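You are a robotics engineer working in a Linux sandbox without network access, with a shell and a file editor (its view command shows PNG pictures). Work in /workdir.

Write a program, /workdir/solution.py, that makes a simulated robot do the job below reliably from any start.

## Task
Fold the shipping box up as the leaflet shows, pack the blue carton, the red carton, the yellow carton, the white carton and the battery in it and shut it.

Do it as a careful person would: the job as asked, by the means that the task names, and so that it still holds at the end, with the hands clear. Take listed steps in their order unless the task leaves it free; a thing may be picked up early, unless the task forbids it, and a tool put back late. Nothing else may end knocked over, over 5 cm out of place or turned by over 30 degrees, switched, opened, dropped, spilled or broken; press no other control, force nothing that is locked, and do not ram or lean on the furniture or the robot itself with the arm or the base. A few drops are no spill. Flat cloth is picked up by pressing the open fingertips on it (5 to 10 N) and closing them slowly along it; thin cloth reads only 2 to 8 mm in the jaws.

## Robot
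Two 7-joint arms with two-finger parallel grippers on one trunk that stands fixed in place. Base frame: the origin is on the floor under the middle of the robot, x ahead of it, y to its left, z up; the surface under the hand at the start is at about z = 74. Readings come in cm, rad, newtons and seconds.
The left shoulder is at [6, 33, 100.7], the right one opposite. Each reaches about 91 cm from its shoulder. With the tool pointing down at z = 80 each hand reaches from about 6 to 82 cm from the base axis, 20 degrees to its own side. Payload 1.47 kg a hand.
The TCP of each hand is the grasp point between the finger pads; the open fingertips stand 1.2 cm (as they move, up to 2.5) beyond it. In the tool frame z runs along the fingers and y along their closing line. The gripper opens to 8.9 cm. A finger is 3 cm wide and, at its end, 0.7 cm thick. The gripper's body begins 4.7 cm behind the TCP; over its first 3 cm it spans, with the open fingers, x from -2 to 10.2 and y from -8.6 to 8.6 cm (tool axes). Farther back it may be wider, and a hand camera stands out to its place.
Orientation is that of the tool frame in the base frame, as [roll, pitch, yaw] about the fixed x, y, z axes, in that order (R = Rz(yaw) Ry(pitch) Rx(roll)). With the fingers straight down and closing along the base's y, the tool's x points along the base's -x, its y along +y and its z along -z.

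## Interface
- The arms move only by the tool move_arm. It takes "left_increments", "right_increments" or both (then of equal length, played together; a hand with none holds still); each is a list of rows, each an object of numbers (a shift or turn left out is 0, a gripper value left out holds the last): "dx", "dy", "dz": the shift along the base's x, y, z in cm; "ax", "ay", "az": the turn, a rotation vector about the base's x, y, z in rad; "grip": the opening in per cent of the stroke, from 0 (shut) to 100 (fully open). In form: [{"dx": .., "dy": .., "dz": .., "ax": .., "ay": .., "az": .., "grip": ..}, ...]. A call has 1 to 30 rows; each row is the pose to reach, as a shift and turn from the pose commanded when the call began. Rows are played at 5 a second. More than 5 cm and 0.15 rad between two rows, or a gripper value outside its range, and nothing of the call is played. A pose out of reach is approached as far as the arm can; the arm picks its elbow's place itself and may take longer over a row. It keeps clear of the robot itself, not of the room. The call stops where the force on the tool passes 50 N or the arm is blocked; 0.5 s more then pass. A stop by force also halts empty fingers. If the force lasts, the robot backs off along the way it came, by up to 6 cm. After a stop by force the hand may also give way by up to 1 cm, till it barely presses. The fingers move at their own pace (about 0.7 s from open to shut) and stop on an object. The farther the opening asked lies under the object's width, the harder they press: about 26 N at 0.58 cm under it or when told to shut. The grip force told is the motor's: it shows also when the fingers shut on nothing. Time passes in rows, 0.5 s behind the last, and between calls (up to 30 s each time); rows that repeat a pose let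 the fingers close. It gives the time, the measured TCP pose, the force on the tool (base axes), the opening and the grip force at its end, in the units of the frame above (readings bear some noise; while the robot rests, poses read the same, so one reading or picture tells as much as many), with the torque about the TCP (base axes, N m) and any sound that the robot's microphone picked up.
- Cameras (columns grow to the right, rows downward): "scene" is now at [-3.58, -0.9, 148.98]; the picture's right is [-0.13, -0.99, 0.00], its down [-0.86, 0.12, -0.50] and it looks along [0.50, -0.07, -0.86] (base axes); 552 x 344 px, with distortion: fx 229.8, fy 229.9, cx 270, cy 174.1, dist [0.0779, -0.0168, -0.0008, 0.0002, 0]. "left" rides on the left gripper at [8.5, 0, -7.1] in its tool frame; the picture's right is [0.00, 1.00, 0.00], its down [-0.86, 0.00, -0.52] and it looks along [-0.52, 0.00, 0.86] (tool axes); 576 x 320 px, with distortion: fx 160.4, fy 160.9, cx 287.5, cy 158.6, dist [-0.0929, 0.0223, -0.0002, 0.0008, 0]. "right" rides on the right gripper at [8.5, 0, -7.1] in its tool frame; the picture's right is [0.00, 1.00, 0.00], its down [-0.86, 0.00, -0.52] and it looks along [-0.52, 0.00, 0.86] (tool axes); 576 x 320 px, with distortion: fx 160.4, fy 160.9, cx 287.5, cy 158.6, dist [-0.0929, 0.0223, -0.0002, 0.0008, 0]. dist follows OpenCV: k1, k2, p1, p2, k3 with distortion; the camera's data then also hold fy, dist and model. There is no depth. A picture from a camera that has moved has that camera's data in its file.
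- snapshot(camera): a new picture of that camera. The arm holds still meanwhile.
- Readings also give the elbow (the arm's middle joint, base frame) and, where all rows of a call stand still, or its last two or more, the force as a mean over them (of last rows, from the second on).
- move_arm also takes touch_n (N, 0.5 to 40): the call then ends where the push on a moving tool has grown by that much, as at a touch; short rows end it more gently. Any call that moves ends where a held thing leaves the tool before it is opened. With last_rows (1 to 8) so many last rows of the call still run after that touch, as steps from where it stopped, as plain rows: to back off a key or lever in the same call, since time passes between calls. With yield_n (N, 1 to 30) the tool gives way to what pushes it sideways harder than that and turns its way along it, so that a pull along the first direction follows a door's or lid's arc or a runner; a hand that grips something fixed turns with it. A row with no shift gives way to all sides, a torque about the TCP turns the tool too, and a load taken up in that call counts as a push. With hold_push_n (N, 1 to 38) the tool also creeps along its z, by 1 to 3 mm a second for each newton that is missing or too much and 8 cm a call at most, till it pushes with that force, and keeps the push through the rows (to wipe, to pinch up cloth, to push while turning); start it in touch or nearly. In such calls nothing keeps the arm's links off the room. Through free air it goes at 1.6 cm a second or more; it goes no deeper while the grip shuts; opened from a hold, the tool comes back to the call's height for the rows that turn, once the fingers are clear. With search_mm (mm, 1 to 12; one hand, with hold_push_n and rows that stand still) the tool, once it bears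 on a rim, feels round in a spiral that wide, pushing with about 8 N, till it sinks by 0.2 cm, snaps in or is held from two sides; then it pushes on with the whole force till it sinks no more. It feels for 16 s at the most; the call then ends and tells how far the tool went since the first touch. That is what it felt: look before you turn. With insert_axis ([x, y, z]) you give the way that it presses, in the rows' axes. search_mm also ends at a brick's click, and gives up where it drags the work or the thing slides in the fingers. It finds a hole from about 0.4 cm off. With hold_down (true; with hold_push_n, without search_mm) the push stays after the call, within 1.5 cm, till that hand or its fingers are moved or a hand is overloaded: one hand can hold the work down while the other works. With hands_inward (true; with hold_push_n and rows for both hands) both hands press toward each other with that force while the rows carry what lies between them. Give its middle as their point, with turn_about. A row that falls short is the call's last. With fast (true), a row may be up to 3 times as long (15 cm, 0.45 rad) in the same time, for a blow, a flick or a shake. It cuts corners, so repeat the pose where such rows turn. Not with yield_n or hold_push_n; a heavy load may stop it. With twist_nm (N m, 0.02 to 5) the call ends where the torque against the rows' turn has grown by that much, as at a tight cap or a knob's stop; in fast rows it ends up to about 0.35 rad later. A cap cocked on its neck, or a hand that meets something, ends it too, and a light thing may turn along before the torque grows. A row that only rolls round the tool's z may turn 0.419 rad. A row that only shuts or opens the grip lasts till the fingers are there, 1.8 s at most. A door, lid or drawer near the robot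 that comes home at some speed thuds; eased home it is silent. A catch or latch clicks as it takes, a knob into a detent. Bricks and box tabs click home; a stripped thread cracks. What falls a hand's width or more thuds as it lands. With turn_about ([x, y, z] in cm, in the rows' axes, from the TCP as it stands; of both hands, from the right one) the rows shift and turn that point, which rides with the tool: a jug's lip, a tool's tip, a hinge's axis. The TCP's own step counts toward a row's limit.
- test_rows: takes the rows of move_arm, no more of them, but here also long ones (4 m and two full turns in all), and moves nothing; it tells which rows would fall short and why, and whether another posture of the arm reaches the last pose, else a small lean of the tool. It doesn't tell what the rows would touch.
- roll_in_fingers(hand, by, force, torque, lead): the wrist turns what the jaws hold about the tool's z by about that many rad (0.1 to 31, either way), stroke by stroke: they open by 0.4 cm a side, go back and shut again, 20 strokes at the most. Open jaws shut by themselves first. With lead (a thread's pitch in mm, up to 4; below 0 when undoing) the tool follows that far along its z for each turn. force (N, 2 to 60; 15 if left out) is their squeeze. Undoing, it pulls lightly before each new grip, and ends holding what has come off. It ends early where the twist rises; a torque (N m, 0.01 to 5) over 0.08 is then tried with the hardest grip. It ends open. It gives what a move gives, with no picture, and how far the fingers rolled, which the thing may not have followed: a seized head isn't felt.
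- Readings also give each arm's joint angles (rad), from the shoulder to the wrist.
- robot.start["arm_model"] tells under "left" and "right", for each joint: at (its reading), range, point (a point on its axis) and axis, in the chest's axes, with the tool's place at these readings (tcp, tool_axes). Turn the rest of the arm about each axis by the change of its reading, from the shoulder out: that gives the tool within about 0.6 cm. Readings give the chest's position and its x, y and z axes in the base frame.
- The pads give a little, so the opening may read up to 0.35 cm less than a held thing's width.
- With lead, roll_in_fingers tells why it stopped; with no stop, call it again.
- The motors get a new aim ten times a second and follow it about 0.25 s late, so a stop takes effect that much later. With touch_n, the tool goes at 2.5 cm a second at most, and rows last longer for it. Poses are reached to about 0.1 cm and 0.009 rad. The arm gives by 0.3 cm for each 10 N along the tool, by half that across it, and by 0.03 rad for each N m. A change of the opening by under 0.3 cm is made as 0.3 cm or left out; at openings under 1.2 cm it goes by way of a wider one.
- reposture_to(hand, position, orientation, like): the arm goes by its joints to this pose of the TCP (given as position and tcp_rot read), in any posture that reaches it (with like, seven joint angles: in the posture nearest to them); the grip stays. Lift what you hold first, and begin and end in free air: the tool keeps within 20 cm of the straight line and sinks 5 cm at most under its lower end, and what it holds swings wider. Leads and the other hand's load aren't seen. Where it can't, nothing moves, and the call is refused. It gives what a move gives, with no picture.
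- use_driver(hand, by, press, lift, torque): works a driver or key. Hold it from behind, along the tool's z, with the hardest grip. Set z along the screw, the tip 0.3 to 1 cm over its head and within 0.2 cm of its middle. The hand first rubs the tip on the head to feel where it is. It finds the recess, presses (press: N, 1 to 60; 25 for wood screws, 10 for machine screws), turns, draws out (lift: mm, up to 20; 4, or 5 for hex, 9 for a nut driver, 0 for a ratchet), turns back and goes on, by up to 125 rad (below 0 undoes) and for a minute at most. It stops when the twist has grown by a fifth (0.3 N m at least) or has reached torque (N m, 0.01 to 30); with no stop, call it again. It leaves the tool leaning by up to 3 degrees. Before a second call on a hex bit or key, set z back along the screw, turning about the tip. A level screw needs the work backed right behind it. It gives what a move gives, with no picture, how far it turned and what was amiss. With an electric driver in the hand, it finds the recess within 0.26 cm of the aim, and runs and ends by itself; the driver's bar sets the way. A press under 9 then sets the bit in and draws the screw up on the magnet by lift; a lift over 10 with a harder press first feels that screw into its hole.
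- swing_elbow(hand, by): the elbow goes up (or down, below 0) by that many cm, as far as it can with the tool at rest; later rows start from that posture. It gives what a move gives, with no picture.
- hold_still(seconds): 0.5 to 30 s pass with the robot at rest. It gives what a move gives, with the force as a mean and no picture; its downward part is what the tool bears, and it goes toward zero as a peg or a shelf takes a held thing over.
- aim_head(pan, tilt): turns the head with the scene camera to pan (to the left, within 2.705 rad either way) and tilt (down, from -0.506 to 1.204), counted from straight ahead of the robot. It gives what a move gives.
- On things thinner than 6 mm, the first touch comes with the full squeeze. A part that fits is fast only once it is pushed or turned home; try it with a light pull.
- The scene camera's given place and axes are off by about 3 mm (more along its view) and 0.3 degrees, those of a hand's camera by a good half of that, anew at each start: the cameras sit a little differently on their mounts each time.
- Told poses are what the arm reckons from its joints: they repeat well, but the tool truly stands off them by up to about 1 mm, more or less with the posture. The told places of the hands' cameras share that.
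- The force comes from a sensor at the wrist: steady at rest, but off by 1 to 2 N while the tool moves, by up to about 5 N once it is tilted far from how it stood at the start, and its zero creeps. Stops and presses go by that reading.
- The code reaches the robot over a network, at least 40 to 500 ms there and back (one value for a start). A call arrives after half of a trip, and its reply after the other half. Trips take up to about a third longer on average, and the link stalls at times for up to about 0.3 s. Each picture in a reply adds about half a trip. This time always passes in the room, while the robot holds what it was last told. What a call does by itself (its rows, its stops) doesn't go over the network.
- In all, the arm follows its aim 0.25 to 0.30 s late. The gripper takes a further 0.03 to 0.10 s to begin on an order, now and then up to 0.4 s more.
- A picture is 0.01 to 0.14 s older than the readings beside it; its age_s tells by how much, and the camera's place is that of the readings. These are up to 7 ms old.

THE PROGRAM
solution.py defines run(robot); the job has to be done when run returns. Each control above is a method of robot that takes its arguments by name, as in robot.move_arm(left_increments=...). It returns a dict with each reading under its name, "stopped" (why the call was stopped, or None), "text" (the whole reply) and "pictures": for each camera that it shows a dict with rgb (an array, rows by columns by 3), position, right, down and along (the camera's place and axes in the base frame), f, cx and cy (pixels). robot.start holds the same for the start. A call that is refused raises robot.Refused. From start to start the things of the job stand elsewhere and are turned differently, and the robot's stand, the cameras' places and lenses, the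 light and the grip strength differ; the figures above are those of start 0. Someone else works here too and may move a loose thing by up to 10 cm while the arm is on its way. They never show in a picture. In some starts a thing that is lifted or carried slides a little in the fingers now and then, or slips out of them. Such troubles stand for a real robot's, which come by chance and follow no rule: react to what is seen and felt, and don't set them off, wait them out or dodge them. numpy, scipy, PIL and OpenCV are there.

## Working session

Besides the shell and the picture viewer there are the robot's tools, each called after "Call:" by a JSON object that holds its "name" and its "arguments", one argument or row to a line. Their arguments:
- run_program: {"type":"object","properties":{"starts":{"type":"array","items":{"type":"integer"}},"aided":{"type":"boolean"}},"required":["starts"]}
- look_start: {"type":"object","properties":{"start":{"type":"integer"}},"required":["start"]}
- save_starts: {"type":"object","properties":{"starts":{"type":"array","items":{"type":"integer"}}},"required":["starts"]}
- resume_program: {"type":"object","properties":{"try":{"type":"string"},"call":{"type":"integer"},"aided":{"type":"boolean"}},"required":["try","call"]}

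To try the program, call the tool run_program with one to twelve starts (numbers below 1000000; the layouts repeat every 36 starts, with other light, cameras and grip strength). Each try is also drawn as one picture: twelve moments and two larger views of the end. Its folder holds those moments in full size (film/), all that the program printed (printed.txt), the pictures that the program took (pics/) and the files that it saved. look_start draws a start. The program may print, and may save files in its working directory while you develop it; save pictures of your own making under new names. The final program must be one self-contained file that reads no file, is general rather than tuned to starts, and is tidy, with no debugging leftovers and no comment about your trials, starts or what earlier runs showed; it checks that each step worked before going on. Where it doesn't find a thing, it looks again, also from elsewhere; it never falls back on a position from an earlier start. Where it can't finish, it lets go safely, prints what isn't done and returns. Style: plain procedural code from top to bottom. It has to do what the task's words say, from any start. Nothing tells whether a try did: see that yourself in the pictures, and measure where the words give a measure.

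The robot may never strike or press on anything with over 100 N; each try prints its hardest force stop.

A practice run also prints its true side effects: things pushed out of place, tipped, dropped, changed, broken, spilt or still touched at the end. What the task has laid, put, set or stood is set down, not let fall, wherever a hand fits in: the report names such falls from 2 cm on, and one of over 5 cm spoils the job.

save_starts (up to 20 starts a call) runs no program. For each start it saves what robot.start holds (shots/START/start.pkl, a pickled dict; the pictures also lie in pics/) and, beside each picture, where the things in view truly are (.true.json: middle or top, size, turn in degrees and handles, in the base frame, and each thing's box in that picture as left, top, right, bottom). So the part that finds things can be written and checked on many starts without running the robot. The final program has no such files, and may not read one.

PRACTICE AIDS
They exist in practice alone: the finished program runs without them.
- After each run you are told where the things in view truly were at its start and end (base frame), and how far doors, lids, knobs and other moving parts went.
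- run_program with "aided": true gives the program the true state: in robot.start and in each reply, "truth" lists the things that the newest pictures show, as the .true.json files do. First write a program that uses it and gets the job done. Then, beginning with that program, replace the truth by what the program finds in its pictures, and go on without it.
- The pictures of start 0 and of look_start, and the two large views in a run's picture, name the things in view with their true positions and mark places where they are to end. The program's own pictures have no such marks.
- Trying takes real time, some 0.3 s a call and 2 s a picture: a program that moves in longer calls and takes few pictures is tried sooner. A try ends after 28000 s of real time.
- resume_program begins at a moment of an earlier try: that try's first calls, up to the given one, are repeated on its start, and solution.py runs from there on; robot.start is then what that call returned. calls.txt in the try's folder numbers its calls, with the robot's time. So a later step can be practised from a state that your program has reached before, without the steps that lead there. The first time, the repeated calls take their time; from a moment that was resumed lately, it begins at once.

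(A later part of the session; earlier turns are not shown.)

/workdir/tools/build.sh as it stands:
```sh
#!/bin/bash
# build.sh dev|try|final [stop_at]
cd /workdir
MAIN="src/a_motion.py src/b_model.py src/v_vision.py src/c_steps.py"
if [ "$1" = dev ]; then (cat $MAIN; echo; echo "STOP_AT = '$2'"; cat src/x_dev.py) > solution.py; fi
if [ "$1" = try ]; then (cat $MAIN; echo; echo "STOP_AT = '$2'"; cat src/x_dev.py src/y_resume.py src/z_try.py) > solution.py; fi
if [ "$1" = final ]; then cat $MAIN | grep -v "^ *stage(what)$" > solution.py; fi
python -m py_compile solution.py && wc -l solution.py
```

```bash
cd /workdir; tools/build.sh final; grep -n -i -E "stage|truth|pickle|open\(|imwrite|debug|trial|start [0-9]|earlier" solution.py; awk 'length>120' solution.py | wc -l; python -m pyflakes solution.py 2>&1 | head; sed -n 1,410p solution.py
```

```text
1708 solution.py
0
python3.13: No module named pyflakes
"""Folds the shipping box as its leaflet shows, packs four cartons and a battery in it and shuts it.

Lengths are in cm and angles in degrees.  Most places are given in the box frame: its origin lies on the table under
the middle of the box's floor, u points to the lid, v to the left and z up.  A hand is named by its side, LEFT (+1) or
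RIGHT (-1).  A pose is a tuple of the TCP's position and rotation in the base frame and the opening of the jaws.
"""
import itertools
import re
from types import SimpleNamespace

import cv2
import numpy as np
from scipy import ndimage
from scipy.spatial.transform import Rotation

LEFT, RIGHT = 1, -1
HAND = {LEFT: "left", RIGHT: "right"}
U, V, Z = np.eye(3)
TABLE = 74.0
STROKE = 8.88
FINGERS_DOWN = np.diag([-1.0, 1.0, -1.0])
ELBOW_UP = [0.24, -0.36, 0.0, 2.3, 0.0, 1.2, 0.24]

# The things to pack: size, place in the box (u, v) and the direction of their long side there.
ITEMS = {
    "blue carton": ((8.8, 3.0, 2.1), (0.3, -5.4), 0),
    "red carton": ((8.8, 3.0, 2.1), (0.3, 5.4), 0),
    "yellow carton": ((5.8, 2.4, 1.8), (1.0, 0.0), 90),
    "white carton": ((5.2, 2.7, 2.0), (-2.85, 0.0), 90),
    "battery": ((4.8, 2.6, 1.7), (4.85, 0.0), 90),
}

# What the robot knows at present: its last reply, the poses it has commanded, and where the things are.
S = SimpleNamespace()


class Snag(Exception):
    """A step went wrong in a way that a new look and another go may mend."""


class FellShort(Snag):
    """An arm did not get to its pose, though nothing stopped it."""


class Stuck(Exception):
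    """The job cannot be finished."""


# ---------------------------------------------------------------- geometry

def sind(angle):
    return np.sin(np.radians(angle))


def cosd(angle):
    return np.cos(np.radians(angle))


def wrap(angle, period=360):
    return (angle + period / 2) % period - period / 2


def bearing(vector):
    return np.degrees(np.arctan2(vector[1], vector[0]))


def level(angle):
    """The level unit vector with this bearing."""
    return np.array([cosd(angle), sind(angle), 0.0])


def slope(angle):
    """The unit vector that rises from u by this angle."""
    return np.array([cosd(angle), 0.0, sind(angle)])


def turn(axis, angle):
    return cv2.Rodrigues(np.radians(angle) * np.asarray(axis, float))[0]


def frame(x, y, yaw, tilt=0.0):
    """Origin and axes of the box.  A tilt tips it over its front edge, or (below 0) over the lid's crease."""
    flat = turn(Z, yaw)
    axes = flat @ turn(V, -tilt)
    return np.array([x, y, TABLE]) + (axes - flat) @ U * (7.3 if tilt > 0 else -12.0), axes


def to_base(points):
    origin, axes = frame(*S.box)
    return origin + np.asarray(points, float) @ axes.T


def to_box(points):
    origin, axes = frame(*S.box)
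    return (np.asarray(points, float) - origin) @ axes


def lean(toward=0, tilt=0, camera=0):
    """Tool rotation: fingers down, the hand camera at that bearing, and the wrist tilted toward another."""
    return turn(level(toward + 90), tilt) @ turn(Z, camera + 180) @ FINGERS_DOWN


def fingertip(rotation, gap, finger=None):
    """From the TCP to the point between the fingertips, or to the tip of the pad that lies toward `finger`."""
    length = np.interp(gap, [0, 0.89, 2.22, 4.44, 6.66, STROKE], [2.45, 2.51, 2.53, 2.37, 1.96, 1.23])
    side = 0 if finger is None else np.sign(rotation[:, 1] @ finger)
    return rotation @ [0, side * gap / 2, length]


def tip(point, rotation, gap=0.0, finger=None):
    """The pose that puts the fingertips at a point, with point and rotation given in the box frame."""
    return to_base(point - fingertip(rotation, gap, finger)), frame(*S.box)[1] @ rotation, gap


def with_gap(pose, gap):
    return pose[0], pose[1], gap


def shifted(pose, shift):
    return pose[0] + frame(*S.box)[1] @ shift, pose[1], pose[2]


def raised(s, height):
    """The hand's pose, moved straight up until the TCP is at least that high over the table."""
    position, rotation, gap = S.aim[s]
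    return position + Z * max(0, TABLE + height - position[2]), rotation, gap


def shoulder(s):
    return np.array([6.0, 33.0 * s, 100.7])


def overreach(s, pose):
    """How far a pose lies beyond what the arm reaches with some bend left in its elbow."""
    arm = pose[0] - 27 * pose[1][:, 2] - shoulder(s)
    along = arm @ pose[1][:, 2]
    return np.hypot(along, np.sqrt(arm @ arm - along ** 2) - 7.6) - 62.5


# ---------------------------------------------------------------- readings and motion

def heed(reply):
    """Counts the clicks that a reply reports, and returns it."""
    S.clicks += sum(line.count("click") for line in reply["text"].splitlines() if line.startswith("heard"))
    return reply


def reading(s, name):
    return S.reply[f"{HAND[s]}_{name}"]


def measured(s):
    return np.array(reading(s, "position"), float), Rotation.from_euler("xyz", reading(s, "tcp_rot")).as_matrix()


def tip_place(s, finger=None):
    position, rotation = measured(s)
    return to_box(position) + fingertip(frame(*S.box)[1].T @ rotation, reading(s, "finger_gap"), finger)


def force(s):
    """The force on the tool, in the box frame."""
    return np.array(reading(s, "force"), float) @ frame(*S.box)[1]


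def resync(s):
    """Takes the commanded pose from the measured one, allowing for how the arm gives under its load."""
    position, rotation = measured(s)
    load = np.array(reading(s, "force"), float)
    S.aim[s] = position - 0.05 * load * (np.linalg.norm(load) > 3), rotation, S.aim[s][2]


def make_rows(paths, step):
    """Fills in the way points of one or both hands with poses near enough to each other to be rows."""
    paths = {s: path if isinstance(path, list) else [path] for s, path in paths.items()}
    rows = [{s: S.aim[s] for s in paths}]
    for i in range(max(len(path) for path in paths.values())):
        start, legs, count = rows[-1], {}, 1
        for s, path in paths.items():
            position, rotation, gap = path[min(i, len(path) - 1)]
            spin = Rotation.from_matrix(rotation @ start[s][1].T).as_rotvec()
            legs[s] = position - start[s][0], spin, gap - start[s][2]
            count = max(count, np.linalg.norm(legs[s][0]) / step, np.linalg.norm(spin) / 0.14, abs(legs[s][2]) / 1.8)
        count = int(np.ceil(count))
        for part in np.arange(1, count + 1) / count:
            rows.append({s: (start[s][0] + part * shift, Rotation.from_rotvec(part * spin).as_matrix() @ start[s][1],
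                             start[s][2] + part * opening) for s, (shift, spin, opening) in legs.items()})
    return rows[1:]


def increment(s, pose):
    spin = Rotation.from_matrix(pose[1] @ S.aim[s][1].T).as_rotvec()
    values = [*(pose[0] - S.aim[s][0]), *spin, np.clip(100 * pose[2] / STROKE, 0, 100)]
    return dict(zip(("dx", "dy", "dz", "ax", "ay", "az", "grip"), map(float, values)))


def play(paths, step=4.0, touch=None, carrying=False):
    """Moves one or both hands through their way points.  Returns whether a touch ended the move early."""
    rows = make_rows(paths, step)
    while rows:
        count = 1
        while count < min(30, len(rows)) and all(np.trace(rows[count][s][1] @ S.aim[s][1].T) > -0.8 for s in paths):
            count += 1
        call = {f"{HAND[s]}_increments": [increment(s, row[s]) for row in rows[:count]] for s in paths}
        if touch:
            call["touch_n"] = touch
        S.reply = heed(S.robot.move_arm(**call))
        stop = S.reply["stopped"]
        in_row = re.search(r"stopped in row (\d+)", S.reply["text"])
        if stop and in_row:
            count = max(1, min(count, int(in_row.group(1))))
        S.aim.update(rows[count - 1])
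        rows = rows[count:]
        short = [s for s in paths
                 if np.linalg.norm(measured(s)[0] - S.aim[s][0]) > 0.8 + 0.1 * np.linalg.norm(force(s))]
        if not stop and not short:
            continue
        last = dict(S.aim)
        for s in HAND if stop else short:
            resync(s)
        if not stop:
            raise FellShort("an arm fell short of its pose")
        if "left the tool" in stop and not carrying:
            # Card that slides off a finger is reported like a lost load: both hands take up their poses again.
            play(last, step)
        elif touch and "as was asked" in stop:
            return True
        else:
            raise Snag(stop)
    return False


def wait(seconds):
    S.reply = heed(S.robot.hold_still(seconds=seconds))


def set_posture(s, pose, like=ELBOW_UP):
    """Goes to a pose in free air by the joints, with the elbow up and the wrist unwound."""
    angles = Rotation.from_matrix(pose[1]).as_euler("xyz")
    try:
        S.reply = S.robot.reposture_to(hand=HAND[s], position=pose[0].tolist(), orientation=angles.tolist(), like=like)
    except S.robot.Refused:
        play({s: with_gap(pose, S.aim[s][2])})
    resync(s)


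def watch_pose(point, camera, height, tilt=20):
    """Fingertips that high over a point of the table (base frame), the camera looking down at that bearing."""
    rotation = lean(camera + 180, tilt, camera)
    return np.array([point[0], point[1], TABLE + height]) - fingertip(rotation, 0), rotation, 0.0


def park_pose(s):
    return watch_pose((S.box[0] + 1, S.box[1] + 21 * s), 0, 17)


def free_hands():
    return [s for s in HAND if not S.holder or s != S.holder[0]]


def park(*hands):
    """Takes hands up and beside the box, where their cameras see it and they are out of each other's way."""
    try:
        play({s: [raised(s, 13), with_gap(park_pose(s), S.aim[s][2]), park_pose(s)] for s in hands})
    except FellShort:
        play({s: with_gap(S.aim[s], 0) for s in hands})
    for s in hands:
        resync(s)
        wound = max(abs(reading(s, "joint angles")[k]) for k in (2, 4)) > 0.7
        if wound or np.linalg.norm(S.aim[s][0] - park_pose(s)[0]) > 1:
            set_posture(s, park_pose(s))


# ---------------------------------------------------------------- the box as panels and creases

def make_panels():
    """Each panel's parent, a point on its crease, the bearing in which it leaves the crease, and its outline."""
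    def both_halves(half):
        return half + [(u, -v) for u, v in reversed(half)]

    panels = {
        "floor": (None, (0, 0), 0, both_halves([(-7.15, 9.15), (7.15, 9.15)])),
        "front wall": ("floor", (-7.15, 0), 180, both_halves([(-11.97, 9.2), (-7.15, 9.2)])),
        "wall top": ("front wall", (-11.97, 0), 180, both_halves([(-12.66, 9.0), (-11.97, 9.0)])),
        "inner wall": ("wall top", (-12.66, 0), 180, both_halves([(-17.42, 8.6), (-12.66, 8.9)])),
        "back wall": ("floor", (7.15, 0), 0, both_halves([(7.15, 9.2), (11.95, 9.2)])),
        "lid": ("back wall", (11.95, 0), 0, both_halves([(11.95, 8.8), (25.25, 8.8)])),
        "lid flap": ("lid", (25.25, 0), 0, both_halves([(25.25, 8.2), (29.5, 7.2)])),
    }
    for s, side in HAND.items():
        for name, parent, crease, out, outline in (
                ("side", "floor", (0, 9.15), 90, [(-6.9, 9.15), (-6.9, 14.0), (6.9, 14.0), (6.9, 9.15)]),
                ("front ear", f"{side} side", (-6.82, 0), 180,
                 [(-12.85, 9.35), (-12.85, 12.9), (-10.8, 13.8), (-6.82, 13.85), (-6.82, 9.35)]),
                ("back ear", f"{side} side", (6.82, 0), 0,
                 [(6.82, 9.35), (6.82, 13.85), (10.5, 13.85), (12.45, 12.9), (12.45, 9.35)]),
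                ("lid wing", "lid", (0, 8.76), 90,
                 [(12.6, 8.76), (13.1, 10.2), (14.5, 11.4), (17.2, 12.8), (23.2, 12.8), (24.7, 8.76)])):
            mirrored = [(u, v * s) for u, v in outline][::s]
            panels[f"{side} {name}"] = parent, (crease[0], crease[1] * s), out * s, mirrored
    return panels


PANELS = make_panels()
FRONT = "front wall", "wall top", "inner wall", "left side", "right side", "left front ear", "right front ear"
HALF_CARD = 0.15
CORNERS = {name: np.array([(u, v, z) for u, v in outline for z in (-HALF_CARD, HALF_CARD)])
           for name, (*_, outline) in PANELS.items()}


def panel_frames(place, fold):
    """For each panel the shift and rotation that take its points on the flat blank to the base frame."""
    origin, axes = frame(*place)
    frames = {None: (origin + HALF_CARD * axes[:, 2], axes)}
    for name, (parent, crease, out, _) in PANELS.items():
        shift, rotation = frames[parent]
        bend, pivot = turn(level(out - 90), fold[name]), np.array([*crease, 0])
        frames[name] = shift + rotation @ (pivot - bend @ pivot), rotation @ bend
    return frames


def panel_grid(name, pitch):
    """Points spread over a panel of the flat blank."""
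    outline = np.array(PANELS[name][3], np.float32)
    low, high = outline.min(0) + 0.05, outline.max(0) - 0.05
    us, vs = (np.linspace(a, b, int((b - a) / pitch) + 2) for a, b in zip(low, high))
    return np.array([(u, v, 0) for u in us for v in vs if cv2.pointPolygonTest(outline, (u, v), False) >= 0])


GRIDS = {name: panel_grid(name, 0.7) for name in PANELS}


def box_points():
    frames = panel_frames(S.box, S.fold)
    return np.vstack([frames[name][0] + grid @ frames[name][1].T for name, grid in GRIDS.items()])


def ground(x, y):
    """The height of what an item at this place lies on."""
    u, v, _ = to_box((x, y, TABLE))
    return 2 * HALF_CARD if abs(u) < 7 and abs(v) < 9 else 0.0


def in_box(name):
    return name in S.items and ground(*S.items[name][:2]) > 0


def note_box(place):
    """Notes a new place (x, y, yaw, tilt) of the box, which has taken its contents along."""
    packed = {name: (to_box((*item[:2], TABLE)), item[2] - S.box[2]) for name, item in S.items.items() if in_box(name)}
    S.box = tuple(place)
    for name, (point, skew) in packed.items():
        S.items[name] = (*to_base(point)[:2], place[2] + skew, S.items[name][3])


# ---------------------------------------------------------------- what stands in the way

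CELL, CELLS = 0.5, 121


def map_cells(centre):
    steps = (np.arange(CELLS) - CELLS // 2) * CELL
    return np.stack(np.meshgrid(centre[0] + steps, centre[1] + steps, indexing="ij"), -1)


def cell_of(centre, points):
    return tuple(np.clip(np.round((points[:, :2] - centre) / CELL).astype(int) + CELLS // 2, 0, CELLS - 1).T)


def footprint(cells, name, margin):
    x, y, yaw, size = S.items[name]
    local = np.abs((cells - (x, y)) @ turn(Z, yaw)[:2, :2])
    return (local < np.array(size[:2]) / 2 + margin).all(-1)


def height_map(name):
    """How high things stand round an item, which is itself left out."""
    centre = np.array(S.items[name][:2])
    cells = map_cells(centre)
    heights = clutter_heights(cells)
    for other in S.items:
        heights[footprint(cells, other, 1.3)] = 0
    for other in set(S.items) - {name}:
        heights[footprint(cells, other, 0)] = S.items[other][3][2] + ground(*S.items[other][:2])
    card = box_points()
    card = card[card[:, 2] > TABLE + 1]
    np.maximum.at(heights, cell_of(centre, card), card[:, 2] - TABLE)
    return centre, heights, ndimage.maximum_filter(heights, 3), ndimage.maximum_filter(heights, 7)


def collisions(heights, points):
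    """A measure of how many of the points are in or near something."""
    cells, z = cell_of(heights[0], points), points[:, 2] - TABLE
    inside, near = (z < heights[2][cells]).sum(), ((z < heights[3][cells] + 1) & (heights[3][cells] > 0)).sum()
    return np.sqrt(inside) + 0.1 * np.sqrt(near) + (z < 0.1).sum()


def elbow_room(heights, point):
    """The distance from a point to the nearest thing."""
    taken = map_cells(heights[0])[heights[1] > 0]
    return np.linalg.norm(taken - point[:2], axis=1).min() if len(taken) else np.inf


# ---------------------------------------------------------------- pictures as maps of the table

PITCH, PLANE = 0.25, TABLE + 1
MAP_X, MAP_Y = np.meshgrid(np.arange(10, 110, PITCH), np.arange(-70, 70, PITCH))
MAP_CORNER, WHOLE_MAP = np.array([MAP_X[0, 0], MAP_Y[0, 0]]), np.s_[0:, 0:]
```

```bash
cd /workdir; sed -n 410,855p solution.py
```

```text
def picture_axes(picture):
    return np.array([picture["right"], picture["down"], picture["along"]], float)


def pixels(picture, points):
    """Where points of the base frame show in a picture; those out of its sight get a place outside it."""
    x, y, depth = np.moveaxis((points - picture["position"]) @ picture_axes(picture).T, -1, 0)
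    depth = np.maximum(depth, 0.05 + np.hypot(x, y) / 3)
    x, y = x / depth, y / depth
    k1, k2, p1, p2, k3 = picture["dist"]
    r2 = x * x + y * y
    gain = 1 + r2 * (k1 + r2 * (k2 + r2 * k3))
    gain = np.where(r2 < (picture["cx"] ** 2 + picture["cy"] ** 2) * 1.3 / picture["f"] ** 2, gain, 2)
    return np.stack([picture["cx"] + picture["f"] * (x * gain + 2 * p1 * x * y + p2 * (r2 + 2 * x * x)),
                     picture["cy"] + picture["fy"] * (y * gain + 2 * p2 * x * y + p1 * (r2 + 2 * y * y))], -1)


def own_gripper(picture, s):
    """The part of a hand camera's picture that its own fingers and gripper fill."""
    hidden = np.zeros(picture["rgb"].shape[:2], np.uint8)
    hidden[int(picture["cy"] + 0.58 * picture["fy"]):] = 1
    position, rotation = measured(s)
    gap = reading(s, "finger_gap")
    end = position + fingertip(rotation, gap)
    for side in (-1, 1):
        for rings in (((-0.2, 1.2), (3.6, 1.7)), ((3.0, 1.7), (4.5, 3.2), (7, 5.0))):
            corners = [(x, side * (gap / 2 + out), -back) for back, thick in rings
                       for out in (-0.25, thick) for x in (-1.7, 1.7)]
            cv2.fillConvexPoly(hidden, cv2.convexHull(np.int32(pixels(picture, end + corners @ rotation.T))), 1)
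    return hidden


def arm_cover(picture, s):
    """The part of a picture that an arm and its hand may fill."""
    covered = np.zeros(picture["rgb"].shape[:2], np.uint8)
    position, rotation = measured(s)
    hand = hand_points((position, rotation, reading(s, "finger_gap")))
    hand = np.vstack([hand + 1.8 * way for way in (U, V, Z, -U, -V, -Z)])
    hand = hand[(hand - picture["position"]) @ picture["along"] > 3]
    if len(hand):
        cv2.fillConvexPoly(covered, cv2.convexHull(np.int32(pixels(picture, hand))), 1)
    joints = shoulder(s), np.array(reading(s, "elbow")), position - 27 * rotation[:, 2], position - 15 * rotation[:, 2]
    for start, end, radius in zip(joints, joints[1:], (11, 10, 7)):
        for point in np.linspace(start, end, 12):
            depth = (point - picture["position"]) @ picture["along"]
            if depth > radius:
                centre = np.int32(pixels(picture, point)).tolist()
                cv2.circle(covered, centre, int(radius * picture["f"] / depth), 1, -1)
    return covered


def mat_colour(chroma):
    """The colour of the green mat, which is the greenest thing that takes up much of the picture."""
    greenness = -chroma @ [2, 1]
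    colour = np.median(chroma[greenness > np.percentile(greenness, 90)], axis=0)
    for _ in range(3):
        colour = np.median(chroma[np.linalg.norm(chroma - colour, axis=1) < 0.08], axis=0)
    return colour


def unclipped(rgb):
    """A picture whose red, where it is burnt out, is made good from how far the blue falls short of the green."""
    red, green, blue = cv2.split(rgb.astype(np.float32))
    guess = green * np.minimum(green / (blue + 1), 1.7) ** 0.6
    return cv2.merge([np.where(red > 245, np.maximum(red, guess), red), green, blue])


def mount_error(axes, error):
    """A camera's shift and rotation in the base frame, from shifts along and turns about its own axes."""
    return error[:3] @ axes, turn(error[3:] @ axes, 1)


def make_view(camera, picture):
    """Throws a picture on to the table and sorts its colours, which are measured against those of the mat."""
    shift, rotation = mount_error(picture_axes(picture), S.mount[camera])
    picture = {**picture, "position": picture["position"] + shift,
               **dict(zip(("right", "down", "along"), picture_axes(picture) @ rotation.T))}
    rgb = cv2.GaussianBlur(unclipped(picture["rgb"]), (0, 0), 0.7)
    where = np.float32(pixels(picture, np.dstack([MAP_X, MAP_Y, np.full_like(MAP_X, PLANE)])))
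    on_table, open_view = MAP_X > S.table_front + 1.2, np.ones(MAP_X.shape, bool)
    for s in HAND:
        if camera == HAND[s]:
            rgb[own_gripper(picture, s) > 0] = np.nan
        else:
            open_view &= cv2.remap(arm_cover(picture, s), where, None, cv2.INTER_NEAREST) == 0
    log = np.log(cv2.remap(rgb, where, None, cv2.INTER_LINEAR, borderValue=[np.nan] * 3) + 3)
    seen, chroma = np.isfinite(log[..., 1]), log[..., [0, 2]] - log[..., [1]]
    if camera not in S.mat_colour:
        S.mat_colour[camera] = mat_colour(chroma[seen])
    red, blue = np.moveaxis(chroma - S.mat_colour[camera], -1, 0)
    # Tan runs from 0 on the mat to 1 on the card, and tint is what lies off that line.
    tan, tint = 2.52 * red - 1.43 * blue, 0.49 * red + 0.87 * blue
    on_line = np.abs(tint + 0.05 * np.maximum(tan - 1, 0)) < 0.085
    neutral = (np.hypot(red - 0.15, blue - 0.11) < 0.115) & open_view & on_table
    card = on_line & (tan > 0.58) & (tan < 2.1)
    mat, grey = on_line & (np.abs(tan) < 0.58), neutral & (MAP_Y < S.mat_edge + 1)
    light = log[..., 1] - np.median(log[mat | grey, 1]) if (mat | grey).any() else log[..., 1]
    # A black thing adds little colour to the pixels along its edge, which are told by their darkness instead.
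    neutral |= mat & (light < -0.3) & ndimage.binary_dilation(neutral & ~grey & (light < -0.4), iterations=2)
    table = mat & ~neutral & (light > -0.9) | grey & (np.abs(light + 0.1) < 0.5)
    masks = {
        "mat": mat & table,
        "table": table,
        "off table": seen & open_view & ~on_table & ~card,
        "card": card & (light > -1.4) & on_table,
        "neutral": neutral & ~table,
        "blue carton": (red < 0) & (blue > 0.3),
        "red carton": (red > 0.55) & (blue > -0.14),
        "yellow carton": (blue < -0.55) & (red < 0.7) & (tint < -0.25) & (light > -1.1),
        "white carton": neutral & ~table & (light > 0.2),
        "battery": neutral & ~table & (light < 0.2),
    }
    eye = np.array(picture["position"], float)
    return SimpleNamespace(camera=camera, eye=eye, axes=picture_axes(picture), seen=seen, light=light, masks=masks,
                           weight=(picture["f"] / (eye[2] - TABLE) / 5.5) ** 2)


def map_places(view, points):
    """The columns and rows of a view's map at which points show."""
    rise = np.maximum(view.eye[2] - points[..., 2:], 1)
    return (view.eye[:2] + (points[..., :2] - view.eye[:2]) * (view.eye[2] - PLANE) / rise - MAP_CORNER) / PITCH


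def window(centre, reach):
    """The rows and columns of the maps that lie round a place."""
    low, high = ((np.array(centre[:2]) + way - MAP_CORNER) / PITCH for way in (-reach, reach))
    return tuple(slice(int(np.clip(low[k], 0, size - 8)), int(np.clip(high[k], 8, size)))
                 for k, size in zip((1, 0), MAP_X.shape))


def draw(view, solids, cut, fineness=1):
    """A window of a view's map that tells by number which convex solid shows where.  Solids are given by corners."""
    image = np.zeros(np.multiply(MAP_X[cut].shape, fineness), np.uint8)
    for number, corners in enumerate(solids, 1):
        places = (map_places(view, corners) - (cut[1].start, cut[0].start) + 0.5) * fineness - 0.5
        cv2.fillConvexPoly(image, cv2.convexHull(np.int32(places * 16)), number, shift=4)
    return image


def silhouette(view, solids, cut):
    """How much of each cell of a window the solids cover."""
    covered = np.minimum(draw(view, solids, cut, 3), 1) * np.uint8(9)
    return cv2.resize(covered, MAP_X[cut].shape[::-1], interpolation=cv2.INTER_AREA).astype(np.float32) / 9


def evidence(view, thing, cut=WHOLE_MAP):
    """A map that is 1 where a view shows the thing's colour, -1 where it shows bare ground, and 0 elsewhere."""
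    floor, rim = (draw(view, [to_base([(u, v, z) for u in us for v in (-half, half)])], cut) > 0
                  for us, half, z in (((-8, 8), 10, 1), ((-6.2, 6.6), 8.8, 5)))
    bare = view.masks["table"][cut] | view.masks["card"][cut] & floor & rim
    return np.float32(np.where(view.masks[thing][cut], 1, -1.0 * bare))


def align(views, thing, solids_of, start, spread, cut):
    """Adjusts the figures that place a thing, each within about its spread, until its silhouettes fit the views."""
    start, spread = np.array(start, float), np.array(spread, float)
    figures, shown = start.copy(), [evidence(view, thing, cut) for view in views]
    for blur in (1.2, 0.8, 0.5, 0.3, 0.3, 0.2, 0.2):
        nudges = np.diag(np.maximum(spread * blur / 3, np.minimum(spread, 0.1)))
        matrix, vector = np.diag(spread ** -2.0), (start - figures) / spread ** 2
        for view, seen in zip(views, shown):
            def cover(nudge):
                return silhouette(view, solids_of(figures + nudge, view), cut)

            def smooth(image):
                return cv2.GaussianBlur(image * np.abs(seen), (0, 0), blur / PITCH).ravel()

            slopes = np.array([smooth(cover(nudge) - cover(-nudge)) / (2 * nudge.sum()) for nudge in nudges])
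            gain = 4 * view.weight * blur
            matrix += gain * slopes @ slopes.T
            vector += gain * slopes @ smooth((seen + 1) / 2 - cover(0))
        figures += np.linalg.solve(matrix, vector)
    return figures


def halo(cover):
    """The cells that lie just outside a silhouette."""
    distance = ndimage.distance_transform_edt(cover < 0.5) * PITCH
    return (distance > 0.5) & (distance < 1.6)


def search(views, thing, solids_at, centre, size, yaws, count=1):
    """The likeliest places (x, y, yaw) of a thing, found by sliding its silhouettes at a centre over the maps."""
    cut = window(centre, size)
    anchor = np.round((np.array(centre[:2]) - MAP_CORNER) / PITCH).astype(int) - (cut[1].start, cut[0].start)
    shown, scores = [min(view.weight, 1) ** 0.5 * evidence(view, thing) for view in views], []
    for yaw in yaws:
        covers = [silhouette(view, solids_at(*centre[:2], yaw), cut) for view in views]
        patterns = [cover / cover.sum() - halo(cover) / halo(cover).sum() / 2 for cover in covers]
        scores.append(sum(cv2.filter2D(seen, -1, pattern, anchor=tuple(anchor), borderType=cv2.BORDER_CONSTANT)
                          for seen, pattern in zip(shown, patterns)))
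    best, places = np.max(scores, axis=0), []
    for _ in range(count):
        cell = np.unravel_index(best.argmax(), best.shape)
        places.append((MAP_X[cell], MAP_Y[cell], yaws[np.argmax([score[cell] for score in scores])]))
        best[np.hypot(MAP_X - MAP_X[cell], MAP_Y - MAP_Y[cell]) < 5] = -np.inf
    return places


def shares(view, thing, solids, cut):
    """The shares of a silhouette that show the thing and bare ground, and the same of the cells just outside it."""
    cover, seen = silhouette(view, solids, cut), evidence(view, thing, cut)
    return [(seen[cells] == value).sum() / max(1, cells.sum())
            for cells in (cover > 0.5, halo(cover)) for value in (1, -1)]


# ---------------------------------------------------------------- looking

LEVELS = np.arange(1, 24)


def look(*cameras):
    """Views from new pictures.  The space through which they show the table is noted as free."""
    views = [make_view(camera, heed(S.robot.snapshot(camera=camera))["pictures"][camera]) for camera in cameras]
    for view in views:
        bare = ndimage.grey_erosion(ndimage.grey_closing(np.uint8(view.masks["table"]), 4), 3)
        for free, height in zip(S.free, LEVELS[LEVELS < view.eye[2] - TABLE - 3]):
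            places = map_places(view, np.dstack([MAP_X, MAP_Y, np.full_like(MAP_X, TABLE + height)]))
            free |= cv2.remap(bare, np.float32(places), None, cv2.INTER_NEAREST) > 0
    return views


def clutter_heights(cells):
    """How high anything may stand at these places, for all that the pictures so far have shown."""
    heights = np.cumprod(~S.free, axis=0).sum(0) * (MAP_X > S.table_front + 2)
    heights = np.float32(np.where(heights > 0, heights + 0.5, 0))
    return cv2.remap(heights, np.float32((cells - MAP_CORNER) / PITCH), None, cv2.INTER_NEAREST)


def box_solids(place, fold):
    frames = panel_frames((*place[:3], 0), fold)
    return [frames[name][0] + corners @ frames[name][1].T for name, corners in CORNERS.items()]


def box_window():
    return window(to_base((7, 0, 0)), 32)


def likeness(views, fold):
    """How well a folding of the box explains the views: by its outline, and by the light and dark of its panels."""
    solids, cut, total = sorted(box_solids(S.box, fold), key=lambda corners: corners[:, 2].mean()), box_window(), 0
    for view in views:
        panels, card = draw(view, solids, cut), view.masks["card"][cut]
        bare, white = view.masks["table"][cut] | view.masks["off table"][cut], view.masks["white carton"][cut]
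        # White tells most against a panel, since a leaflet behind the box has drawings in the colour of the card.
        outline = (1 * card - bare - 3 * white)[panels > 0].sum()
        sums, counts = np.bincount(panels[card], view.light[cut][card]), np.bincount(panels[card])
        total += view.weight * PITCH ** 2 * (outline + 4 * (sums ** 2 / np.maximum(counts, 1)).sum())
    return total


def locked():
    """The panels that are held fast once both tabs of the front wall have clicked home."""
    return FRONT if S.clicks >= 2 else ()


def flap_fits(fold):
    """Whether the lid's flap lies on one side of the front wall or above it, rather than through it."""
    shift, rotation = panel_frames((0, 0, 0), fold)["lid flap"]
    u, _, z = (shift + GRIDS["lid flap"] @ rotation.T).T
    return not ((np.abs(u + 7.1) < 0.4) & (z < TABLE + 5.2)).any()


def read_creases(views, creases):
    """Finds the angles of these creases.  Where the views leave one open, it stays as it was expected."""
    expected = np.array([S.fold[name] for name in creases])

    def merit(angles):
        fold = {**S.fold, **dict(zip(creases, angles))}
        return likeness(views, fold) - min(3, abs(angles - expected).sum() / 5) if flap_fits(fold) else -np.inf

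    limits = {"wall top": 0, "left side": 80, "right side": 80, "lid flap": 120}
    choices = [(0, 20, 40, 96) if "ear" in name else range(0, limits.get(name, 100) + 1, 10) for name in creases]
    best = max([expected, *map(np.array, itertools.product(*choices))], key=merit)
    best = max((best + step for step in itertools.product((0, -3, 3, -6, 6), repeat=len(creases))), key=merit)
    S.fold.update(zip(creases, np.maximum(best, 0)))


def fit_box(views):
    """Refines the box's place, with the angles of the panels that stand free.  Returns whether it fits the views."""
    free = [name for name, angle in S.fold.items() if angle > 12 and name not in locked() and "ear" not in name]

    def solids_of(figures, _=None):
        return box_solids(figures, {**S.fold, **dict(zip(free, figures[3:]))})

    start = [*S.box[:3], *[S.fold[name] for name in free]]
    figures = align(views, "card", solids_of, start, [1, 1, 2] + [3] * len(free), box_window())
    S.box = (*figures[:3], 0.0)
    S.fold.update(zip(free, figures[3:]))
    card, table, card_beside, _ = np.average([shares(view, "card", solids_of(figures), box_window()) for view in views],
                                             axis=0, weights=[view.weight for view in views])
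    return card > 0.2 and table < 0.07 * card and card_beside < 0.12


def find_box(views, yaws):
    """Searches the views for the box, wherever it has got to."""
    for _ in range(2):
        S.box = (*search(views, "card", lambda *place: box_solids(place, S.fold), S.box, 40, yaws)[0], 0.0)
        yaws = S.box[2] + np.arange(-6, 7, 3)


def look_at_box(*creases):
    """Finds out where the box and the items are now, and how far these groups of creases are bent."""
    views = look("scene", *[HAND[s] for s in free_hands()])
    place, fold = S.box, {**S.fold, **dict.fromkeys(locked(), 90)}
    for lost in (False, True):
        S.box, S.fold = place, dict(fold)
        if lost:
            find_box(views, place[2] + np.arange(-40, 41, 8))
        for group in creases:
            if group[0] not in locked():
                read_creases(views, group)
        if fit_box(views):
            break
    else:
        S.box, S.fold = place, fold
        raise Snag("the box does not look as it should")
    found, S.box = S.box, place
    note_box(found)
    for name in ITEMS:
        if not in_box(name):
            track_item(views, name)


def item_solids(name, x, y, yaw, heights=(0, 1)):
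    size = ITEMS[name][0]
    corners = np.array(list(itertools.product((-0.5, 0.5), (-0.5, 0.5), heights))) * size
    return [corners @ turn(Z, yaw).T + (x, y, TABLE + ground(x, y))]


def distance_to(name, place):
    return np.hypot(*np.subtract(S.items[name][:2], place[:2])) if name in S.items else np.inf


def fit_item(views, name, place):
    """Refines a guess at an item's place, and notes it if the views bear it out."""
    twin = {"white carton": "battery", "battery": "white carton"}.get(name)
    cut, colour = window(place, 10), "neutral" if twin else name
    place = align(views, colour, lambda figures, _: item_solids(name, *figures), place[:3], [1.5, 1.5, 15], cut)
    solids = item_solids(name, *place)
    item, bare, item_beside, bare_beside = np.transpose([shares(view, colour, solids, cut) for view in views])
    plain = (item > 0.45) & (item_beside < 0.15) & (bare_beside > (0.25 if ground(*place[:2]) else 0.4))
    # Shade on the table blurs the line between white and black, so an item that has not moved is spared that test.
    if twin and (in_box(name) or distance_to(name, place) > 1.2):
        plain &= [shares(view, name, solids, cut)[0] > 0.3 for view in views]
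        plain &= in_box(twin) or distance_to(twin, place) > 2
    if not plain.any() or bare.max() > 0.6:
        return False
    S.items[name] = (*place, ITEMS[name][0])
    return True


def track_item(views, name):
    """Returns whether the views show an item.  One that is merely hidden is taken to lie where it lay."""
    if name in S.items:
        place = S.items[name][:3]
        if fit_item(views, name, place):
            return True
        if max(shares(view, name, item_solids(name, *place), window(place, 10))[1] for view in views) < 0.7:
            return False
        del S.items[name]
    guesses = search(views, name, lambda *place: item_solids(name, *place, (0.5,)), S.box, 8, np.arange(0, 180, 15), 3)
    return any(fit_item(views, name, guess) for guess in guesses
               if all(np.hypot(*(guess[:2] - place)) > 3 for place in S.ruled_out[name]))


def look_at_item(s, name):
    """A close look at an item and at its neighbours.  Returns whether it has been seen."""
    views, place = look(HAND[s]), S.items[name][:2]
    near = [other for other in S.items if distance_to(other, place) < 9]
    return name in [other for other in near if track_item(views, other)]


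def watch(s, point, height=15):
    """Takes a hand from beside the box to where its camera sees a point of the table."""
    away = (point - shoulder(s)) * [1, 1, 0]
    camera, distance = bearing(away), np.linalg.norm(away)
    tilt = np.interp(distance, [32, 44], [0, 20])
    pose = watch_pose(shoulder(s) + level(camera) * np.clip(distance - tilt / 4, 28, 68), camera, height, tilt)
    play({s: [shifted(park_pose(s), 5 * Z), shifted(pose, (20 - height) * Z), pose]})


def find_items():
    """Looks over the table from more and more places until every item has been seen."""
    for ahead, aside in ((20, 22), (5, 30), (-6, 22), (28, 30), (0, 5)):
        for s in HAND:
            if len(S.items) < len(ITEMS):
                watch(s, np.array([min(S.box[0] + ahead, 74), S.box[1] + aside * s, TABLE]), 17)
                views = look("scene", HAND[s])
                for name in ITEMS:
                    track_item(views, name)
                play({s: shifted(S.aim[s], 3 * Z)})
                park(s)


def find_table(view):
    """Notes the table's front edge and the right edge of the mat, beyond which the table is grey."""
    mat = ndimage.binary_opening(view.masks["mat"], np.ones((12, 12)))
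    if not mat.any():
        raise Snag("the table is not in sight")
    stretch = (view.eye[2] - TABLE) / (view.eye[2] - PLANE)
    S.table_front, S.mat_edge = view.eye[:2] + stretch * ([MAP_X[mat].min(), MAP_Y[mat].min()] - view.eye[:2])


def calibrate(views):
    """Finds how the cameras truly sit on their mounts, from views of the flat blank at two turns of each wrist."""
    cameras = list(S.mount)

    def solids_of(figures, view):
        shift, rotation = mount_error(view.axes, figures[3:].reshape(-1, 6)[cameras.index(view.camera)])
        return [view.eye + (corners - view.eye - shift) @ rotation for corners in box_solids(figures, S.fold)]

    spread = np.ravel([np.array([1, 1, 1.7, 1, 1, 1]) * (0.3 if camera == "scene" else 0.17) for camera in cameras])
    figures = align(views, "card", solids_of, [*S.box[:3], *0 * spread], [1, 1, 2, *spread], box_window())
    if max(shares(view, "card", solids_of(figures, view), box_window())[1] for view in views) > 0.04:
        raise Snag("the blank has moved between the views")
    S.box, S.mount = (*figures[:3], 0.0), dict(zip(cameras, figures[3:].reshape(-1, 6)))


def survey():
    """Finds the table and the flat blank, calibrates the cameras on the blank, and finds the items."""
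    S.mount = {camera: np.zeros(6) for camera in S.mount}
    pictures = {camera: S.robot.snapshot(camera=camera)["pictures"][camera] for camera in S.mount}
    find_table(make_view("scene", pictures["scene"]))
    find_box([make_view(*picture) for picture in pictures.items()], np.arange(-64, 65, 8))
    play({s: with_gap(S.aim[s], 0) for s in HAND})
    for s in HAND:
        set_posture(s, park_pose(s))
    views = look(*S.mount)
    if not fit_box(views):
        raise Snag("the blank has not been found")
    for s in HAND:
        play({s: watch_pose(to_base((4, 0, 0)) + 8 * s * V, -90 * s, 17)})
        views += look(HAND[s])
        park(s)
    calibrate(views)
    S.blank = np.array(S.box)
    S.free[:, draw(SimpleNamespace(eye=1e4 * Z), box_solids(S.box, S.fold), WHOLE_MAP) > 0] = True
    look_at_box()
    find_items()


# ---------------------------------------------------------------- holding and moving the box

def brace(s, push=np.zeros(3)):
```

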